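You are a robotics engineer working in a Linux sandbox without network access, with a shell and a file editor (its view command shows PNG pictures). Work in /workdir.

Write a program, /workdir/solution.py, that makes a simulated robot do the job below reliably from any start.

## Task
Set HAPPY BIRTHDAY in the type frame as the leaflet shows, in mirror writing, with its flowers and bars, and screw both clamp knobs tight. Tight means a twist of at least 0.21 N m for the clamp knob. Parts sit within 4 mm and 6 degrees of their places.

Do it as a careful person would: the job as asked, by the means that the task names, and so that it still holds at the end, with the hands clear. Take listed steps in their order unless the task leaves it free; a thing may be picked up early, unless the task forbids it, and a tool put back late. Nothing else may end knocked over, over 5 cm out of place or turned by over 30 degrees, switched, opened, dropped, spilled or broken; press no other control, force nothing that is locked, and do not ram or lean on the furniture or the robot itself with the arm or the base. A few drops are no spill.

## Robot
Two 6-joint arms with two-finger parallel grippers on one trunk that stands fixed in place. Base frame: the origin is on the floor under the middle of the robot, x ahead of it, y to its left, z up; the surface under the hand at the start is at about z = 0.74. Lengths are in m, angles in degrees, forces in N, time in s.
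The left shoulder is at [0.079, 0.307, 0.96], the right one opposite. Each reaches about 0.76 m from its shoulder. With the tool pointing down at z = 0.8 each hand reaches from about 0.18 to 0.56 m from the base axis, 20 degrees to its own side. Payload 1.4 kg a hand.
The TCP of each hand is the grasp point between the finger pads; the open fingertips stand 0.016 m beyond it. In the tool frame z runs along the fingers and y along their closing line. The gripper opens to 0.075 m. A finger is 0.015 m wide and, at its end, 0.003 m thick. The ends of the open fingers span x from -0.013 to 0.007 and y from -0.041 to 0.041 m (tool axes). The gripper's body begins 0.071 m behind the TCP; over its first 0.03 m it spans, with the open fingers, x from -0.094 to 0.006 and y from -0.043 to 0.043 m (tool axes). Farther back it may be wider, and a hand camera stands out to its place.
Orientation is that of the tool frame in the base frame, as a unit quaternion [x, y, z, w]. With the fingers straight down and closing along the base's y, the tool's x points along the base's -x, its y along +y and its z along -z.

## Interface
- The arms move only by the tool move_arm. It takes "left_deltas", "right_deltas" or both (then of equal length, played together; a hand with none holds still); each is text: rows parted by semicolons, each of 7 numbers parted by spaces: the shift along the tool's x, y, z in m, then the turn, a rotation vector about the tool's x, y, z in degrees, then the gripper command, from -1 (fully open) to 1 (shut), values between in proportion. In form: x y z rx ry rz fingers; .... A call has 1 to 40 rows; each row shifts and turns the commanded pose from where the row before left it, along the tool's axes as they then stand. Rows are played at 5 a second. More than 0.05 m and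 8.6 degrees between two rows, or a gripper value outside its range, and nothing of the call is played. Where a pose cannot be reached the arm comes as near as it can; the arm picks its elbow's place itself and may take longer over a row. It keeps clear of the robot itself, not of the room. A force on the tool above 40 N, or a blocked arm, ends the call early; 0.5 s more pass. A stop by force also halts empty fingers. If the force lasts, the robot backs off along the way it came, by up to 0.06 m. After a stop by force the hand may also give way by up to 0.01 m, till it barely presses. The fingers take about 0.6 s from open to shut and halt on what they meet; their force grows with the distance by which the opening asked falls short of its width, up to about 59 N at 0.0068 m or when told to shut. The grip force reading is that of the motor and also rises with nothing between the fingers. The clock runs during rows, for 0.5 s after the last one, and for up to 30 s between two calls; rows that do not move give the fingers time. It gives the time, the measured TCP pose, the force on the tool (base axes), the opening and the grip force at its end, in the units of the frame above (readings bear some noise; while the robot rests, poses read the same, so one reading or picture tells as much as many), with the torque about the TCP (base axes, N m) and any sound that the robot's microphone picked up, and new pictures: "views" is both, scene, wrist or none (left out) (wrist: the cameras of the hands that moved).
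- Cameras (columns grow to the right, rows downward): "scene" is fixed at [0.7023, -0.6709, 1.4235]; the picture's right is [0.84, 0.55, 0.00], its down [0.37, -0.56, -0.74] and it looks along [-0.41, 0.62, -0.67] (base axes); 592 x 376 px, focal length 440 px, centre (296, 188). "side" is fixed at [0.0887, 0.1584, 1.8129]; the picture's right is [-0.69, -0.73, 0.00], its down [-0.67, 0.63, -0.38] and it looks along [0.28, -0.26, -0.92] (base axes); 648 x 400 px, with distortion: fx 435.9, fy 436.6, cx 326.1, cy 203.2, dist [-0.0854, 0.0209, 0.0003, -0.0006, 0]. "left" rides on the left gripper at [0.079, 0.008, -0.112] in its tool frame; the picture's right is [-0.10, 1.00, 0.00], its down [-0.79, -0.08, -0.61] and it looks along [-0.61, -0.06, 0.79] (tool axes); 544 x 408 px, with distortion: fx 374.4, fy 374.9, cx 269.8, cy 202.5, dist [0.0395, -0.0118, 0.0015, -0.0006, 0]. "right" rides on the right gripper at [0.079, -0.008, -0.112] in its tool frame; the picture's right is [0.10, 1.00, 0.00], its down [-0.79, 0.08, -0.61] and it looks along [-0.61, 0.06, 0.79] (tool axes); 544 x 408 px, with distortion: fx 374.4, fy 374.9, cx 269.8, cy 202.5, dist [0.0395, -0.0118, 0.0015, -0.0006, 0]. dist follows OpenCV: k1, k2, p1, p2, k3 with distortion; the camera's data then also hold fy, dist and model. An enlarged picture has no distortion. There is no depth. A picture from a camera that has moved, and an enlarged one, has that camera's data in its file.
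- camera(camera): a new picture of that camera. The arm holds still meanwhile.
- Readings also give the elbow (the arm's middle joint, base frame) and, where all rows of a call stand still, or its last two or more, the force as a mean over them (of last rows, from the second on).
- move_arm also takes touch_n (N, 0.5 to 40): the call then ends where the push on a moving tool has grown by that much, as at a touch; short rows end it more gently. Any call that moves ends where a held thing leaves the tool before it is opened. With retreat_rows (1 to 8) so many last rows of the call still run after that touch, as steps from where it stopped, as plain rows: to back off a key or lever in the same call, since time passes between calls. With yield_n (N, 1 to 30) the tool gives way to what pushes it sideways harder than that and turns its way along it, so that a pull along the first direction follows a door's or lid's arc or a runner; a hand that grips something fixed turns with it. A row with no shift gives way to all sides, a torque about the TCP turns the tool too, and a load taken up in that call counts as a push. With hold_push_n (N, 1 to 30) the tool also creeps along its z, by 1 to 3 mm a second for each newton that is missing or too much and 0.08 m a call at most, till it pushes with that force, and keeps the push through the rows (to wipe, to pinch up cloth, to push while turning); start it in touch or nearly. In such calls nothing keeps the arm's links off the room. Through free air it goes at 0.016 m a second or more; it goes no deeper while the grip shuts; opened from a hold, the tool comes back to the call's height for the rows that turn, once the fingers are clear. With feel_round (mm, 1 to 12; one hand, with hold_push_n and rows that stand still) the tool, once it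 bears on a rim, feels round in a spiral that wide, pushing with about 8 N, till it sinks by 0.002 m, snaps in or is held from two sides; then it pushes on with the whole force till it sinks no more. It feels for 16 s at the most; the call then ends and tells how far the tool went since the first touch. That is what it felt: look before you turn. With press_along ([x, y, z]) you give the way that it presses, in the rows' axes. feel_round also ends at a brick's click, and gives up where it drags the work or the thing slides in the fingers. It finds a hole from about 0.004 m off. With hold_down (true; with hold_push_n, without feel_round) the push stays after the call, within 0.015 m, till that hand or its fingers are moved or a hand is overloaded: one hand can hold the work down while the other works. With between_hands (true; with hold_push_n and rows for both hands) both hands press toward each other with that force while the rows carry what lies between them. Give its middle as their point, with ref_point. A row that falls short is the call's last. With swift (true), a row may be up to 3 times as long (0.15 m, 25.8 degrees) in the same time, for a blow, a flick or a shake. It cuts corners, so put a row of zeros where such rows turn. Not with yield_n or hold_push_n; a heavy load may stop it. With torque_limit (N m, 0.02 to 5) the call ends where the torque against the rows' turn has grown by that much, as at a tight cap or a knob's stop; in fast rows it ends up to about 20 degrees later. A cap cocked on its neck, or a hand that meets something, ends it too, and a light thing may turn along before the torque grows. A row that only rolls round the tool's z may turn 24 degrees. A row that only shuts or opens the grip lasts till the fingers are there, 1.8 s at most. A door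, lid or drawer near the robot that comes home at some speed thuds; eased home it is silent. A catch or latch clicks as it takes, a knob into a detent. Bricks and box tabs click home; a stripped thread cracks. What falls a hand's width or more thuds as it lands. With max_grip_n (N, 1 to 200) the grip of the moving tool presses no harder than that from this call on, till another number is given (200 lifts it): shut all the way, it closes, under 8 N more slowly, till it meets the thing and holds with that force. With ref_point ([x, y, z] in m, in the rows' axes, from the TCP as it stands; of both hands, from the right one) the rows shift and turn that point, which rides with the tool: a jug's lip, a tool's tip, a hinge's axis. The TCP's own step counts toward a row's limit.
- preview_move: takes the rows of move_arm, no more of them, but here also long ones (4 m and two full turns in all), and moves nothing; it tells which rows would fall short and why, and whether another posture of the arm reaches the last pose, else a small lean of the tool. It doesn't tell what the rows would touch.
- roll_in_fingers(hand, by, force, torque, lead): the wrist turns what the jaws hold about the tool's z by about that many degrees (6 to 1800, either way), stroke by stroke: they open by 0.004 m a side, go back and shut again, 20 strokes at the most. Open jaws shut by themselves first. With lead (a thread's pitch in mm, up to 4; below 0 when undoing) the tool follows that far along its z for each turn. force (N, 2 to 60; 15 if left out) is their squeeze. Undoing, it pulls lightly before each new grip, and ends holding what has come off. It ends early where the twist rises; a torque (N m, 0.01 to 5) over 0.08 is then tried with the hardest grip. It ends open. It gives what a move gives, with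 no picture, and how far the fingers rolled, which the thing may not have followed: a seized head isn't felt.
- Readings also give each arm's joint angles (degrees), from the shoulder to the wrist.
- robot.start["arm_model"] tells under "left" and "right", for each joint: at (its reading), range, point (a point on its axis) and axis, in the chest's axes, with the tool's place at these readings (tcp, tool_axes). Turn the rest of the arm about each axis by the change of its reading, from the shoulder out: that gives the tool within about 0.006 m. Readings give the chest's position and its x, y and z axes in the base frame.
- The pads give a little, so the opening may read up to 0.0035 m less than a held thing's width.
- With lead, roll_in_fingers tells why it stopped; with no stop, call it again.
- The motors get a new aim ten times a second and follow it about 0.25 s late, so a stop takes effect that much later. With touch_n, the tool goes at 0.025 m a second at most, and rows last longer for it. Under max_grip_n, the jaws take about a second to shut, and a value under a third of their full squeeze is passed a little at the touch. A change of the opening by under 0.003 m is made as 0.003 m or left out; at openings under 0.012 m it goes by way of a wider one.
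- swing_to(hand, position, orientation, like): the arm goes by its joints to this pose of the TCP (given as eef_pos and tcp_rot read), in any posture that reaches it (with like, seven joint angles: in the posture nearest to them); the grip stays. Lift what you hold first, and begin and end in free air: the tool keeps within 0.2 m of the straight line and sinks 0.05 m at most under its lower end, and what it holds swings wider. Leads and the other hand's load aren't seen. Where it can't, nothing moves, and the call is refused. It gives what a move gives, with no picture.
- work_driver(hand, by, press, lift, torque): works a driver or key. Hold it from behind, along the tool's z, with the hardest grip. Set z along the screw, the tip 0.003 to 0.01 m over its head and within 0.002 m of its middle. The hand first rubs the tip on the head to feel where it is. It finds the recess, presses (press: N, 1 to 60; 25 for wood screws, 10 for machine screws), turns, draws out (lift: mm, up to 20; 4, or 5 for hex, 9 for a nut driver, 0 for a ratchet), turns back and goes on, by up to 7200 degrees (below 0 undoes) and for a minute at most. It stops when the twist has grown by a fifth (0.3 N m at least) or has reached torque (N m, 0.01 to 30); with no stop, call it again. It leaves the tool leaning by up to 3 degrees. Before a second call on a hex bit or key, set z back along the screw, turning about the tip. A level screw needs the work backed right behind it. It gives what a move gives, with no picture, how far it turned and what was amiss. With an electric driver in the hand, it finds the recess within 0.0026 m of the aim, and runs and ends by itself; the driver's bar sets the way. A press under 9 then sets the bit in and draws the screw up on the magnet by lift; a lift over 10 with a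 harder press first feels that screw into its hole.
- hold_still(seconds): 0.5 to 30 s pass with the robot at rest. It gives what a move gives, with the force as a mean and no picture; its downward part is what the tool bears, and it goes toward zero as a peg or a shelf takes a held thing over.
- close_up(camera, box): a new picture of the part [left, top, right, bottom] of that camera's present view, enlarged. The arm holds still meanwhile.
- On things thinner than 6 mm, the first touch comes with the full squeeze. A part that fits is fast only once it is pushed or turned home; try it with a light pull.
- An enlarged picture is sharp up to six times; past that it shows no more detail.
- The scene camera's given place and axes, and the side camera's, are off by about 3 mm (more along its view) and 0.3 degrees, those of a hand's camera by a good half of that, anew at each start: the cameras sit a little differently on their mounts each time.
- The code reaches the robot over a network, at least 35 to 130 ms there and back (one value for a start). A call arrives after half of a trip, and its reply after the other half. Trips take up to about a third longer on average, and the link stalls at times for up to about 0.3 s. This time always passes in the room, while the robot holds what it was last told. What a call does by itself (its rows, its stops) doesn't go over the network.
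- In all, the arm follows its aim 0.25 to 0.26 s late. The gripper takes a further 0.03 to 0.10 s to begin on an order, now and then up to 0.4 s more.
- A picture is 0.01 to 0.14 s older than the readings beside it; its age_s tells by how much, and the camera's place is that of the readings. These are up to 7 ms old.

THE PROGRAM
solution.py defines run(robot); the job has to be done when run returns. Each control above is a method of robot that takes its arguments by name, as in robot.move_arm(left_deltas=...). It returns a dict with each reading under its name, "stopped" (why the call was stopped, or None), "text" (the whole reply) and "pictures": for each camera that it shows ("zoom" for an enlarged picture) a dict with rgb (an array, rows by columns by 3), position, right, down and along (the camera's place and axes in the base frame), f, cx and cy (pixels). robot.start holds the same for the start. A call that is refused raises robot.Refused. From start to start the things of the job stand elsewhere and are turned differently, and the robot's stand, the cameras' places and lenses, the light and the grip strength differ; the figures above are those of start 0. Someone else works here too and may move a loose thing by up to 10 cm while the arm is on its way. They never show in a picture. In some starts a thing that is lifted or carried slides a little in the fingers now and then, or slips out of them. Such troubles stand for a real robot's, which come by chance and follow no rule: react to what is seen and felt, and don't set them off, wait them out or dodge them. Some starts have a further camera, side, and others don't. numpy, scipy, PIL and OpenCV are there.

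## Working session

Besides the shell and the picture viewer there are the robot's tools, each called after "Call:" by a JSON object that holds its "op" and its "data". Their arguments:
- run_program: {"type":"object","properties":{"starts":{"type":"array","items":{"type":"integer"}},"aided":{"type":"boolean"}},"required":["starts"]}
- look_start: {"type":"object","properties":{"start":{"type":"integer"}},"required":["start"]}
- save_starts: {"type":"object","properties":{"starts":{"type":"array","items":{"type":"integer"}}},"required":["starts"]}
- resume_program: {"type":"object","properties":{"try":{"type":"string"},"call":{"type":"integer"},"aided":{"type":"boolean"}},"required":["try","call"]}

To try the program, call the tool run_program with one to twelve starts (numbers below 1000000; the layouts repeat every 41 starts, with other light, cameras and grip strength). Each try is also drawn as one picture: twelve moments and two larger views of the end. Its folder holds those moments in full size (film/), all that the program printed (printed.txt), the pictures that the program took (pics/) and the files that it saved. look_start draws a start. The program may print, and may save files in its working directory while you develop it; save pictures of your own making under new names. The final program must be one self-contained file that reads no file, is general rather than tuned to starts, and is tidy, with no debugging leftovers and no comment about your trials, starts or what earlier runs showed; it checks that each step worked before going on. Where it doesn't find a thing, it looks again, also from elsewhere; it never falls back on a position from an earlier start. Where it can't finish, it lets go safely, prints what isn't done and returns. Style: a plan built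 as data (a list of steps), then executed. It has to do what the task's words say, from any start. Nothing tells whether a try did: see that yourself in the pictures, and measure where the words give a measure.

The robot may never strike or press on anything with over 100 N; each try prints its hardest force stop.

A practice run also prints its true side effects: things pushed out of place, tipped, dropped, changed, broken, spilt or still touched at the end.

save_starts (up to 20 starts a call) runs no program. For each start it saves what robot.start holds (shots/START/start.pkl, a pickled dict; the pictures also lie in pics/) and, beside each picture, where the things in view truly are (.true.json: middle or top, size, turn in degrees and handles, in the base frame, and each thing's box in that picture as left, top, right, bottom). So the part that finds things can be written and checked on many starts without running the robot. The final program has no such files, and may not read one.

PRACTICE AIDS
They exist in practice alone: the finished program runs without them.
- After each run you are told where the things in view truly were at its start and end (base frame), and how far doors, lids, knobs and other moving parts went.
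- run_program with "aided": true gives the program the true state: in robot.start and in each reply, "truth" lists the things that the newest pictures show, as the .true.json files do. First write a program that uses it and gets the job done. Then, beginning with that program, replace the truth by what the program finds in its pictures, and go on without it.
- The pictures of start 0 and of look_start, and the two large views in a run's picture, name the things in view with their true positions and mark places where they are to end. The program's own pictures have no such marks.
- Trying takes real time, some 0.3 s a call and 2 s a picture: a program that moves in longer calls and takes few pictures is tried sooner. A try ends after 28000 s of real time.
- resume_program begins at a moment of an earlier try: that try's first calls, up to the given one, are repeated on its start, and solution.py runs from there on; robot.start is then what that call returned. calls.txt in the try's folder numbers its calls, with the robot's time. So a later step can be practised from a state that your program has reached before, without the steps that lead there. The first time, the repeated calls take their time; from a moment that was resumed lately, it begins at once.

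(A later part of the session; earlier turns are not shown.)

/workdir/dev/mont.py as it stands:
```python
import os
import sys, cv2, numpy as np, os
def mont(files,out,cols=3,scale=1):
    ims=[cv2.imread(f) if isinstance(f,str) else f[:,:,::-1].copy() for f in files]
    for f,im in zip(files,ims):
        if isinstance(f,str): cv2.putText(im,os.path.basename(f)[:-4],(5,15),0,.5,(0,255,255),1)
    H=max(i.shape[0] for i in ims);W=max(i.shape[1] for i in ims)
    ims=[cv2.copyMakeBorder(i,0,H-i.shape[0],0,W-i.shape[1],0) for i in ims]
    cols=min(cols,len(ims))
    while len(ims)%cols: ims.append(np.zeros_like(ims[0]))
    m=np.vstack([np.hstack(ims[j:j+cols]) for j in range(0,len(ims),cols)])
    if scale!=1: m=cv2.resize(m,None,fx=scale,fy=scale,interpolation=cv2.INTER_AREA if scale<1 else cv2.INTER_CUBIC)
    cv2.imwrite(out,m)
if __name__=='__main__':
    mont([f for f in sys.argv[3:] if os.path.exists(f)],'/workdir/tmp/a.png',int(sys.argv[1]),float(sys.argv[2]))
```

```bash
cd /workdir; cat src/c_vision.py
```

```text
# ---------------------------------------------------------------- pictures

def camera_pose(picture):
    return pose(np.array([picture[axis] for axis in ('right', 'down', 'along')]).T, picture['position'])


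class View:
    """A picture without distortion. T is the camera's pose; free marks the pixels that show the room."""

    def __init__(self, picture, hand):
        self.hand, self.rgb, self.f = hand, picture['rgb'], picture['f']
        self.centre = np.array([picture['cx'], picture['cy']]) - 0.5
        self.size = self.rgb.shape[1::-1]
        self.free = np.ones(self.rgb.shape[:2], np.uint8)
        if picture.get('dist') is not None:
            square = np.array([[self.f, 0, self.centre[0]], [0, self.f, self.centre[1]], [0, 0, 1]])
            lens = square.copy()
            lens[1, 1] = picture['fy']
            maps = cv2.initUndistortRectifyMap(lens, np.array(picture['dist'], float), None, square, self.size, cv2.CV_32FC1)
            self.rgb = cv2.remap(self.rgb, *maps, cv2.INTER_CUBIC, borderMode=cv2.BORDER_REPLICATE)
            self.free = cv2.remap(self.free, *maps, cv2.INTER_NEAREST)
        self.T = self.colour = self.tone = self.things = None

    @property
    def eye(self):
        return self.T[:3, 3]

    def balance(self, grey):
        """Express the colours in terms of the table's."""
        self.colour = cv2.GaussianBlur(self.rgb.astype(np.float32), (0, 0), 0.7) / np.float32(grey)
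        self.tone = cv2.transform(self.colour, np.float32([[1, 0, -1], [1 / 3, 1 / 3, 1 / 3]]))

    def pixels(self, points):
        c = apply(inv(self.T), points)
        return self.centre + self.f * c[..., :2] / np.maximum(c[..., 2:], 1e-3)

    def on_plane(self, pixels, z):
        rays = np.c_[(pixels - self.centre) / self.f, np.ones(len(pixels))] @ self.T[:3, :3].T
        return self.eye + rays * ((z - self.eye[2]) / np.minimum(rays[:, 2], -1e-3))[:, None]

    @staticmethod
    def sample(image, pixels):
        n = pixels.size // 2
        maps = np.resize(np.clip(pixels, -9, 3e4).astype(np.float32), (n // 256 + 1, 256, 2))
        return cv2.remap(image, maps, None, cv2.INTER_LINEAR).reshape(maps.size // 2, -1)[:n].reshape(pixels.shape[:-1] + image.shape[2:])

    def shows(self, points):
        return self.sample(self.free, self.pixels(points)) > 0

    def detail(self, points):
        """Pixels to the millimetre on a level surface at these points, in the worse direction."""
        sight = self.eye - points
        return self.f * MM * sight[..., 2] / (sight ** 2).sum(-1)

    def cover(self, corners):
        cv2.fillConvexPoly(self.free, cv2.convexHull(np.clip(self.pixels(corners), -1e4, 1e4).astype(np.int32)), 0)

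    def from_above(self, z, step, least_detail):
        """The plane at height z as a map (rows along x): its points, their colours, and where it is seen."""
        coarse = grid(*[np.arange(a, b, 0.01) for a, b in WORK_AREA.T], [z])
        coarse = coarse[self.shows(coarse) & (self.detail(coarse) > least_detail)]
        if len(coarse) < 4:
            return None
        xs, ys = [np.arange(a - 0.02, b + 0.02, step) for a, b in zip(coarse.min(0)[:2], coarse.max(0))]
        points = grid(xs, ys, [z]).reshape(len(xs), len(ys), 3)
        pixels = self.pixels(points)
        blur = 0.4 * step / MM * np.median(self.detail(coarse))
        return points, self.sample(cv2.GaussianBlur(self.colour, (0, 0), blur), pixels), self.sample(self.free, pixels) > 0


@dataclass
class Fit:
    """A pose found from edges. For a small nudge d its cost is d.info.d - 2 pull.d.

    shown is the share of the edges, or of the letter's, that lay in view, and share that of these which were found;
    telling is the same for the edges that tell most: a block's letter, or those across a bar; amiss is the share of those not found.
    """
    T: np.ndarray
    info: np.ndarray
    pull: np.ndarray
    shown: float
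    share: float
    telling: float
    amiss: float
    count: int


LEGIBLE = np.sin(35 * DEG)


def lost_in_ink(shape, E, sight):
    """Which edge points of a block are hidden by its raised letter, or lie on that and are not seen against bare wood."""
    heights = np.linspace(WOOD, RELIEF, 6)[:-1, None, None]
    points = E[:, :3] + 0.4 * MM * E[:, 9:12] * (E[:, 12:13] == INK)
    rays = points + sight * (heights - points[:, 2:]) / np.maximum(sight[:, 2:], 0.02)
    on_wood = (abs(rays[0, :, :2]) < shape.corners.max(0)[:2]).all(1)
    return shape.inked(rays).any(0) | (~on_wood & (E[:, 12] == INK))


def seen_edges(view, shape, T, others, held=False):
    """The shape's edge points that the view shows (points, strides, outward directions, looks), and their share."""
    E, eye = shape.edges, apply(inv(T), view.eye)
    sight = unit(eye - E[:, :3])
    a, b = (sight * E[:, 6:9]).sum(1), (sight * E[:, 9:12]).sum(1)
    near = np.minimum(a, b)
    look = np.where(near <= 0, E[:, 12], np.where(near > 0.15, E[:, 13], NONE))
    if shape.letter:
        look[(look == INK) & (unit(eye - shape.middle)[2] < LEGIBLE) & (not held)] = NONE
        look[lost_in_ink(shape, E, sight)] = NONE
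    keep = np.flatnonzero((np.maximum(a, b) > 0) & (look != NONE))
    keep = keep[~shape.solids.hide(E[keep, :3], eye, -0.2 * MM)]
    points = apply(T, E[keep, :3])
    shown = view.shows(points) & ~others.hide(points, view.eye, 1.5 * MM)
    share, keep = max(shown.mean(), shown[look[keep] == INK].sum() / max((look[keep] == INK).sum(), 12)), keep[shown]
    return E[keep, :3], E[keep, 3:6], E[keep, 6:9] + E[keep, 9:12], look[keep], share


def edge_profiles(view, edges, T, reach):
    """Edge strength across each edge point, the edges' normals, and pixels moved for a nudge of T."""
    R = T[:3, :3]
    arms, strides, outward, look = edges[0] @ R.T, edges[1] @ R.T, edges[2] @ R.T, edges[3][:, None]
    points = arms + T[:3, 3]
    at = view.pixels(points)
    along = view.pixels(points + strides / 2) - view.pixels(points - strides / 2)
    normal = unit(along[:, ::-1] * [1, -1] + 1e-9)
    normal *= np.where(((view.pixels(points + 1e-4 * outward) - at) * normal).sum(1) < 0, -1, 1)[:, None]
    lanes = at[:, None] + np.array([-.3, -.1, .1, .3])[:, None] * along[:, None]
    spots = lanes[:, :, None] + np.arange(-reach - 1, reach + 2)[:, None] * normal[:, None, None]
    tone, free = view.sample(view.tone, spots).mean(1), view.sample(view.free, spots).min(1)
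    warm, light = np.moveaxis(tone[:, 2:] - tone[:, :-2], -1, 0)
    strength = np.where(look == WARM, -3 * warm, np.where(look == INK, light, np.hypot(light, 2 * warm)))
    strength = np.maximum(strength, 0) / np.maximum(tone[..., 1].mean(1, keepdims=True), 0.15) * free[:, 2:] * free[:, :-2]
    c = apply(inv(view.T), points)
    rate = (view.f / c[:, 2:] * np.c_[normal, -(normal * c[:, :2]).sum(1) / c[:, 2]]) @ view.T[:3, :3].T
    return strength, normal, np.c_[rate, np.cross(arms, rate)]


def nearest_peaks(strength, expected, width):
    reach = strength.shape[1] // 2
    a, b, c = strength[:, :-2], strength[:, 1:-1], strength[:, 2:]
    places = np.arange(1 - reach, reach) + 0.5 * (a - c) / np.minimum(a - 2 * b + c, -1e-6)
    trust = ((b >= c) & (b > a) & (a > 0) & (c > 0)) * b / (b + 0.12) * np.exp(-0.5 * ((places - expected[:, None]) / width) ** 2)
    best = np.arange(len(strength)), trust.argmax(1)
    return np.where(trust[best] > 0, places[best], 0), trust[best]


def fit_edges(view, shape, T, doubt, play, others, held=False):
    """Slide a shape onto the picture's edges from T, whose covariance is doubt, seeking as far as play."""
    stiffness, moved = np.linalg.inv(doubt), np.zeros(6)
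    first = int(np.clip(2 + play * view.f / np.linalg.norm(apply(T, shape.middle) - view.eye), 5, 24))
    for reach, widths in ((first, (first / 4 + 1, 3, 2)), (6, (2, 1.5)), (4, (1.5, 1.2))):
        edges = seen_edges(view, shape, T, others, held)
        if len(edges[0]) < 12:
            return None
        strength, normal, J = edge_profiles(view, edges, T, reach)
        expected = np.zeros(len(J))
        if not moved.any():
            slides = grid(*[np.arange(1 - reach, reach)] * 2)
            slides = slides[np.hypot(*slides.T) < reach]
            hits = (strength / (strength + 0.12))[np.arange(len(J)), np.rint(slides @ normal.T).astype(int) + reach]
            expected = normal @ slides[(hits.mean(1) - 0.05 * (slides ** 2).sum(1) / reach ** 2).argmax()]
        for width in widths:
            found, trust = nearest_peaks(strength, expected, width)
            info = J.T @ (J * trust[:, None]) / 2
            d = np.linalg.solve(info + stiffness, J.T @ (trust * found) / 2 - stiffness @ moved)
            expected = J @ d
        T, moved = nudge(T, d), moved + d
    good = (trust > 0.2) & (abs(found - expected) < 1.2)
    ink = edges[3] == INK
    share = min(part.mean() for part in (good, good[ink], good[~ink]) if len(part) >= 12)
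    telling = good[ink if shape.letter else abs(unit(edges[1])[:, 0]) < 0.5]
    return Fit(T, info, J.T @ (trust * (found - expected)) / 2, edges[4], share, telling.sum() / max(len(telling), 20),
               1 - telling.mean() if len(telling) >= 4 else np.nan, good.sum())


def crossings(points, sights):
    """Where the sight lines through these points cross; the first axis runs over the views."""
    weights = np.eye(3) - 0.99 * sights[..., None] * sights[..., None, :]
    return np.linalg.solve(weights.sum(0), (weights @ points[..., None]).sum(0))[..., 0]


def seek_ends(view, shape, fit, doubt, others, farthest):
    """Where the fit of a long thing misses the ends that are in view: a better one farther along its length, if there is one."""
    if fit is None or not fit.amiss > 0.6 or fit.share < 0.4:
        return None
    along = np.r_[3 * MM * fit.T[:3, 0], 0, 0, 0]
    fits = [fit_edges(view, shape, fit.T @ shift(x * X), doubt + np.outer(along, along), 3 * MM, others)
            for x in np.arange(-farthest, farthest + MM, 6 * MM)]
    return max((f for f in fits if f is not None and f.amiss < 0.35 and f.share > fit.share), key=lambda f: f.count, default=None)


# ---------------------------------------------------------------- finding things in a picture

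CELL, PATCH, TURNS = 1.25 * MM, 32, 36


def glyph_templates():
    """For each letter and turn: the ink's pattern and the block's top, as flat pictures."""
    patterns, tops = [], []
    for kind, k in itertools.product(WIDTH, range(TURNS)):
        R, pair = rot(2 * np.pi * k / TURNS * Z)[:2, :2], []
        for loops in (glyph(kind), [rectangle(WIDTH[kind], DEPTH)]):
            fine = np.zeros((4 * PATCH, 4 * PATCH), np.float32)
            cv2.fillPoly(fine, [np.rint((p @ R.T)[:, ::-1] / CELL * 4 + 2 * PATCH - 0.5).astype(np.int32) for p in loops], 1)
            pair.append(cv2.GaussianBlur(cv2.resize(fine, (PATCH, PATCH), interpolation=cv2.INTER_AREA), (0, 0), 0.5).ravel())
        ink, top = pair
        pattern = top * ((ink * top).sum() / top.sum() - ink)
        patterns.append(pattern / np.sqrt((pattern ** 2 / np.maximum(top, 1e-6)).sum()))
        tops.append(top)
    return np.array(patterns).T, np.array(tops).T


PATTERNS, TOPS = glyph_templates()


def summits(image, level, apart):
    best = cv2.dilate(image, np.ones((apart, apart), np.uint8))
    cells = np.argwhere((image == best) & (image > level))
    return cells[np.argsort(-image[tuple(cells.T)])][:40]


def tints(colour):
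    """Brightness, and how much of the colour is redness and yellowness."""
    red, green, blue = np.moveaxis(colour, -1, 0)
    light = (red + green + blue) / 3
    return light, (red - green) / (light + 0.1), (green - blue) / (light + 0.1)


def find_small_things(view, wanted):
    """Guesses at blocks and knobs: for each spot, a list of (score, kind, pose), best first."""
    above = view.from_above(TABLE + WOOD + 1.5 * MM, CELL, 0.45)
    if above is None:
        return []
    points, colour, seen = above
    light, red, yellow = tints(colour)
    ink = cv2.GaussianBlur(np.clip(np.minimum(red - yellow, red), 0, 0.25) * seen * (light < 1.1), (0, 0), 5)
    brass = cv2.GaussianBlur(np.clip(yellow - 0.3, 0, 0.3) * seen, (0, 0), 6)
    guesses = []
    for cell in summits(brass, 0.12, 21):
        x, y, _ = view.on_plane(view.pixels(points[tuple(cell)][None]), TABLE + 0.6 * KNOB_TOP)[0]
        if wanted(points[tuple(cell)]):
            guesses.append([(0.75, 'knob', flat(x, y, 0))])
    slack = 5
    padded = np.pad(np.log(colour[..., 1] + 0.1), PATCH // 2 + slack, 'edge')
    for i, j in summits(ink, 0.03, 13):
        if not wanted(points[i, j]):
            continue
        window = padded[i:i + PATCH + 2 * slack, j:j + PATCH + 2 * slack]
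        patches = np.lib.stride_tricks.sliding_window_view(window, (PATCH, PATCH)).reshape(-1, PATCH ** 2)
        scatter = patches ** 2 @ TOPS - (patches @ TOPS) ** 2 / TOPS.sum(0)
        scores = (patches @ PATTERNS / np.sqrt(scatter + 0.01 * TOPS.sum(0))).T.reshape(len(WIDTH), TURNS, 2 * slack + 1, -1)
        options = []
        for kind, table in zip(WIDTH, scores):
            k, a, b = np.unravel_index(table.argmax(), table.shape)
            x, y = points[i, j, :2] + (np.array([a, b]) - slack - 0.5) * CELL
            options.append((table.max(), kind, flat(x, y, 2 * np.pi * k / TURNS)))
        guesses.append(sorted(options, key=lambda option: -option[0])[:3])
    return sorted(guesses, key=lambda options: -options[0][0])


def read_letter(view, T):
    """How well each letter, as it stands and turned round, matches the top of a block at T; the relief's sides count as ink."""
    cell, reach, slack = 0.5 * MM, 36, 4

    def draw(layers):
        fine = np.zeros((4 * reach + 2,) * 2, np.float32)
        for loops in layers:
            cv2.fillPoly(fine, [np.rint(8 * (p[:, ::-1] / cell + reach) + 2).astype(np.int32) for p in loops], 1, shift=2)
        return cv2.resize(fine, None, fx=0.5, fy=0.5, interpolation=cv2.INTER_AREA)

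    def sharpened(image):
        return image - 0.7 * cv2.GaussianBlur(image, (0, 0), 5)

    line = np.arange(-reach - slack, reach + slack + 1) * cell
    colour = view.sample(view.colour, view.pixels(apply(T, grid(line, line, [RELIEF])))).reshape(len(line), -1, 3)
    shade = sharpened(np.log(colour[..., 1] + 0.1) + 2 * np.clip(tints(colour)[2], -0.02, 0.17))
    eye = apply(inv(T), view.eye)
    slant, blur, scores = eye[:2] * (RELIEF - WOOD) / (eye[2] - WOOD), np.hypot(0.5, 1.6 / view.detail(T[:3, 3])), {}
    for kind, way in [(kind, way) for kind in WIDTH for way in (1, -1)[:2 - (kind in TWO_WAYS)]]:
        ink = draw([[way * loop + share * slant for loop in glyph(kind)] for share in np.linspace(0, 1, 4)])
        top = draw([[rectangle(WIDTH[kind], DEPTH, slant)]]) > 0.9
        pattern = -sharpened(cv2.GaussianBlur(ink, (0, 0), blur))
        scores[kind, way] = cv2.matchTemplate(shade, pattern, cv2.TM_CCOEFF_NORMED, mask=top.astype(np.uint8)).max()
    return scores


def find_rectangles(view, z, outlines, turns, warm, wanted):
    """Poses at which rectangles of these sizes about one centre best match the edges at height z."""
    step = 2 * MM
    above = view.from_above(TABLE + z, step, 0.4)
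    if above is None:
        return []
    points, colour, seen = above
    light, red, yellow = tints(colour)
    image = 2 * red if warm else np.dstack([np.log(light + 0.1), 2 * (red + yellow)])
    seen = cv2.erode((seen & wanted(points.reshape(-1, 3)).reshape(seen.shape)).astype(np.uint8), np.ones((3, 3)))
    slopes = [(cv2.Sobel(image, -1, 1 - axis, axis, scale=0.25).T * seen.T).T for axis in (1, 0)]
    n, peaks = int(np.hypot(*seen.shape)), []
    for yaw in turns:
        R = rot(yaw * Z)[:2, :2]
        origin = np.array(seen.shape) / 2 - R @ [n / 2, n / 2]
        warp = np.c_[R[::-1, ::-1], origin[::-1]]
        score = 0
        for axis in (0, 1):
            across = cv2.warpAffine(slopes[0] * np.float32(R[0, axis]) + slopes[1] * np.float32(R[1, axis]), warp, (n, n),
                                    flags=cv2.INTER_LINEAR | cv2.WARP_INVERSE_MAP)
            across = cv2.blur(across, (7, 1) if axis == 0 else (1, 7))
            for size, sign in itertools.product(outlines, (-1, 1)):
                edge = np.maximum(sign * across, 0) if warm else np.hypot(across[..., 0], across[..., 1])
                span = round(size[1 - axis] / step) | 1
                side = cv2.blur(edge / (edge + 0.1), (span, 1) if axis == 0 else (1, span))
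                score = score + np.roll(np.sqrt(size[1 - axis] * (side + 1e-3)), sign * round(size[axis] / 2 / step), axis)
        for cell in summits(score.astype(np.float32), 0.6 * score.max(), 25)[:6]:
            peaks.append((score[tuple(cell)], flat(*(points[0, 0, :2] + (R @ cell + origin) * step), yaw)))
    kept = []
    for _, T in sorted(peaks, key=lambda peak: -peak[0]):
        if len(kept) < 8 and all(np.linalg.norm(T[:3, 3] - K[:3, 3]) > 0.02 for K in kept):
            kept.append(T)
    return kept


def find_leaflet(view, frame):
    """The match and pose of the leaflet's foot, sought behind the frame by its pattern of drawings."""
    spots = grid(np.arange(8, 420, 14), np.arange(36, 297, 14))
    shade = np.zeros(len(spots))
    panels = [(18 + 100 * c, 52 + 88 * r, 102 + 100 * c, 114 + 88 * r, 0.5) for r, c in itertools.product(range(3), range(4))][:9]
    for left, top, right, bottom, dark in panels + [(15, 44, 104, 107, 1), (132, 212, 237, 288, 1), (290, 218, 373, 286, 1)]:
        shade[((spots > (left, top)) & (spots < (right, bottom))).all(1)] = dark
    up = LEAFLET[1] - spots[:, 1] * MM
    sheet = np.c_[up * np.sin(LEAFLET_LEAN), LEAFLET[0] / 2 - spots[:, 0] * MM, 0.006 + up * np.cos(LEAFLET_LEAN)]
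    light = cv2.GaussianBlur(view.tone[..., 1], (0, 0), 5 * MM * view.f / np.linalg.norm(view.eye - frame[:3, 3]))
    best = (0.0, flat(frame[0, 3] + 0.22, frame[1, 3], 0))
    for scale in (1, 0.25):
        centre = best[1]
        slides = grid(np.arange(-8, 9) * 0.01 * scale, np.arange(-12, 13) * 0.012 * scale, [0])
        for yaw in np.arange(-6, 7) * 2.5 * DEG * scale:
            T = nudge(centre, np.r_[0, 0, 0, yaw * Z])
            pixels = view.pixels(apply(T, sheet) + slides[:, None])
            seen = view.sample(view.free, pixels).astype(np.float32)
            a, b = [seen * (v - ((seen * v).sum(1) / (seen.sum(1) + 1))[:, None]) for v in (view.sample(light, pixels), -shade)]
            match = (a * b).sum(1) / np.sqrt((a * a).sum(1) * (b * b).sum(1) + 1e-6) * seen.mean(1) ** 0.3
            if match.max() > best[0]:
                best = (match.max(), shift(slides[match.argmax()]) @ T)
    return best


# ---------------------------------------------------------------- finding a thing that lies anyhow

BARE, IRON, STEEL, MAPLE, INKED, CHERRY, BRASS = range(7)
MATERIAL = {'frame': IRON, 'clamp': STEEL, 'bar': CHERRY, 'knob': BRASS, **dict.fromkeys(WIDTH, MAPLE)}
# For each material: the means and scatters of its log brightness, redness and yellowness.
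COLOURS = np.float32([[0, 0, 0, .22, .012, .015], [-.55, .03, -.03, .45, .02, .035], [-.1, .04, 0, .35, .025, .05],
                      [-.35, .18, .2, .35, .035, .045], [-1, .28, 0, .3, .06, .055], [-.65, .41, .21, .3, .06, .045],
                      [-.65, .31, .54, .45, .08, .1]])


def sketch(view, kind, T):
    """The materials that a thing at T shows: a patch of the picture, and the slices where it lies."""
    shape = SHAPES[kind]
    groups = shape.hulls + shape.letter
    pixels = np.clip(view.pixels(apply(T, np.vstack(groups))), -3e3, 3e3)
    low, high = [np.clip(p, 0, view.size).astype(int) for p in (pixels.min(0), pixels.max(0) + 2)]
    patch = np.zeros((high - low)[::-1], np.uint8)
    groups = np.split(np.rint(4 * (pixels - low)).astype(np.int32), np.cumsum([len(g) for g in groups])[:-1])
    n, half = len(shape.hulls), len(shape.letter) // 2
    layers = [([cv2.convexHull(g)], MATERIAL[kind]) for g in groups[:n]] + [(groups[n:n + half], INKED), (groups[n + half:], INKED)]
    for loops, material in layers[::1 if (view.eye - T[:3, 3]) @ T[:3, 2] > WOOD else -1]:
        if loops and patch.size:
            cv2.fillPoly(patch, loops, material, shift=2)
    return patch, (slice(low[1], high[1]), slice(low[0], high[0]))


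class Witness:
    """A view, and for each pixel and material, how much better that explains its colour than the known things do."""

    def __init__(self, view, things, easel):
        self.view, self.room = view, Solids.join(thing.solids for thing in things)
        light, red, yellow = tints(view.colour)
        misfit = (((np.dstack([np.log(light + 0.05), red, yellow])[:, :, None] - COLOURS[:, :3]) / COLOURS[:, 3:]) ** 2).sum(-1)
        odds = (1 + misfit / 5) ** -4 / COLOURS[:, 3:].prod(1)
        self.chance = odds / odds.sum(-1, keepdims=True)
        expected = np.zeros(light.shape, np.uint8)
        for thing in sorted(things, key=lambda t: (t.kind != 'frame', -np.linalg.norm(t.middle - view.eye))):
            patch, where = sketch(view, thing.kind, thing.T)
            expected[where] = np.where(patch > 0, patch, expected[where])
        self.expected = expected[..., None] == np.arange(len(COLOURS))
        self.easel = easel

    def signs(self, kind, points):
        """How much of the picture round each point has the thing's colours with nothing known to account for them; nan if unseen."""
        view, materials = self.view, [MATERIAL[kind]] + [INKED] * (kind in WIDTH)
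        near = cv2.dilate(self.expected[..., materials].astype(np.uint8), np.ones((5, 5))).reshape(*view.free.shape, -1)
        odd = cv2.GaussianBlur((self.chance[..., materials] * (1 - near)).sum(-1) * view.free, (0, 0), 5 * MM * view.f / (view.eye[2] - TABLE))
        beyond = view.on_plane(view.pixels(points), TABLE)
        shown = view.shows(points) & (view.detail(points) > 0.5) & ~self.easel.hide(beyond, view.eye, 0.008)
        return np.where(shown, view.sample(odd, view.pixels(points)), np.nan)

    def gains(self, centre, radius):
        """What each material would gain at each pixel, per unit of area, for a thing of this size about centre."""
        view = self.view
        pixels = grid(*[np.arange(0, n, 2) for n in view.size[::-1]])[:, ::-1]
        points = view.on_plane(pixels, centre[2] + 4 * MM)
        clear = np.linalg.norm(points - centre, axis=1) < 2 * radius + 0.04
        clear[clear] = ~self.room.hide(points[clear], view.eye, -MM) & ~self.easel.hide(points[clear], view.eye, 0)
        clear = cv2.resize(clear.reshape(-1, view.size[0] // 2).astype(np.uint8), view.size) * view.free
        gains = (self.chance - (self.chance * self.expected).sum(-1, keepdims=True)) * clear[..., None] * (np.arange(len(COLOURS)) != BARE)
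        return cv2.GaussianBlur(np.float32(gains * (np.linalg.norm(view.eye - centre) / view.f) ** 2), (0, 0), 0.8)


def climb(score, T, middle, steps):
    """Nudge a pose about its middle by ever smaller steps while that raises its score."""
    best = score(T)
    for size in (1, 0.5, 0.25, 0.12):
        before = -np.inf
        while best > before:
            before = best
            for step in [*steps, *-steps]:
                trial = nudge(T @ shift(middle), size * step) @ shift(-middle)
                best, T = max((best, T), (score(trial), trial), key=lambda entry: entry[0])
    return best, T


def check_edges(witnesses, kind, T, freedom):
    """Slide a pose onto the edges in all the views; return the share of the edges that were found, and the pose."""
    shape, shares = SHAPES[kind], [0]
    for play in (7, 4, 2):
        doubt = spread(play / 2, play / 2 * MM / shape.radius / DEG) * np.maximum(freedom, 0.5 / play)
        fits = [fit_edges(w.view, shape, T, np.diag(doubt ** 2), play * MM, w.room) for w in witnesses]
        fits = [fit for fit in fits if fit is not None and fit.shown > 0.3]
        if fits:
            info = sum(fit.info * fit.share for fit in fits) + np.diag(np.maximum(doubt * freedom, 1e-6) ** -2)
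            T = nudge(T, np.linalg.solve(info, sum(fit.info @ offset(T, fit.T) * fit.share for fit in fits)))
            shares = [fit.share for fit in fits]
    return sum(shares) / max(len(shares), 3), T


def inkiness(witnesses, kind, T):
    """How clearly the views show ink on the face of a block at T and bare wood on its foot, from -1 to 1."""
    sign, middle = 0, grid(np.linspace(-0.3, 0.3, 7) * WIDTH[kind], np.linspace(-0.3, 0.3, 7) * DEPTH, [0])
    for w, (z, side) in itertools.product(witnesses, ((WOOD, 1), (0, -1))):
        points = apply(T, middle + z * Z)
        slant = side * unit(w.view.eye - points.mean(0)) @ T[:3, 2]
        if slant > 0.14 and (w.view.shows(points) & ~w.room.hide(points, w.view.eye, 0)).all():
            yellow = np.percentile(tints(w.view.sample(w.view.colour, w.view.pixels(points)))[2], 25)
            sign += side * np.clip((0.11 - yellow) / 0.06, -1, 1) * min(1, slant / 0.4)
    return np.clip(sign, -1, 1)


def find_pose(witnesses, kind, centre, floor):
    """The pose near centre that best explains the views and whether the thing lies flat on the floor in it; None if none does."""
    shape, room = SHAPES[kind], witnesses[-1].room
    room = Solids(body for body in room.bodies if (body @ [*centre, 1]).max() < 2 * shape.radius + 0.02)
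    gains, rim = [w.gains(centre, shape.radius) for w in witnesses], np.vstack([shape.edges[::5, :3], shape.middle])

    def score(T):
        points = apply(T, rim)
        sunk = max(0, -room.gap(points).min() - MM, TABLE - points[:, 2].min())
        patches = [(gain, *sketch(w.view, kind, T)) for w, gain in zip(witnesses, gains)]
        return np.mean([np.take_along_axis(gain[where], patch[..., None], 2).sum() for gain, patch, where in patches]) - 3 * sunk ** 2

    def climbed(poses, n, freedom):
        """The n best of these poses, each moved to where it is better still."""
        steps = np.diag(spread(4, min(14, 6 * MM / shape.radius / DEG)))[freedom > 0]
        return [climb(score, T, shape.middle, np.vstack([steps, *[[*T[:3, 0] * 0.02, 0, 0, 0]] * (kind in LONG)]))[1]
                for T in sorted(poses, key=score, reverse=True)[:n]]

    sliding, free, yaws = np.array([1, 1, 0, 0, 0, 1]), np.ones(6), np.arange(0, 360, 8 if kind in LONG else 20) * DEG
    poses = [T for _, R in attitudes(kind) for T in climbed([flat(*centre[:2], yaw, floor) @ lying(kind, R) for yaw in yaws], 3, sliding)]
    options = [(*check_edges(witnesses, kind, T, sliding), True) for T in poses]
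    if room.gap(centre[None])[0] < shape.radius + 5 * MM:
        poses = climbed([pose(R, centre - R @ shape.middle) for R in Rotation.random(600, random_state=0).as_matrix()], 8, free) + climbed(poses, 3, free)
        best = max(poses, key=score) @ shift(shape.middle)
        poses += climbed([best @ pose(R) @ shift(-shape.middle) for R in Rotation.create_group('O').as_matrix()], 5, free)
        options += [(*check_edges(witnesses, kind, T, free), False) for T in poses]
    options = [(score(T), share, T, lies_flat) for share, T, lies_flat in options if lies_flat or room.gap(apply(T, rim)).min() < 4 * MM]
    most = max(max(option[0] for option in options), 1e-4)
    options = [(share + 0.3 * gain / most + 0.05 * lies_flat + (0.2 * inkiness(witnesses, kind, T) if kind in WIDTH else 0), T, lies_flat)
               for gain, share, T, lies_flat in options if share > 0.58 and gain > 0]
    find_pose.note = sorted([(round(o[0], 2), o[2], o[1][2, :3].round(1).tolist()) for o in options], reverse=True)[:5], round(most * 1e6)
    return max(options, key=lambda option: option[0])[1:] if options else None
```

```bash
cd /workdir; R=runs/047_start57; python3 dev/mont.py 3 1 $R/o0298.jpg $R/o0300.jpg $R/o0302.jpg $R/o0306.jpg $R/o0308.jpg $R/o0310.jpg $R/o0312.jpg $R/o0320.jpg $R/o0324.jpg
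```

```text
(no output)
```

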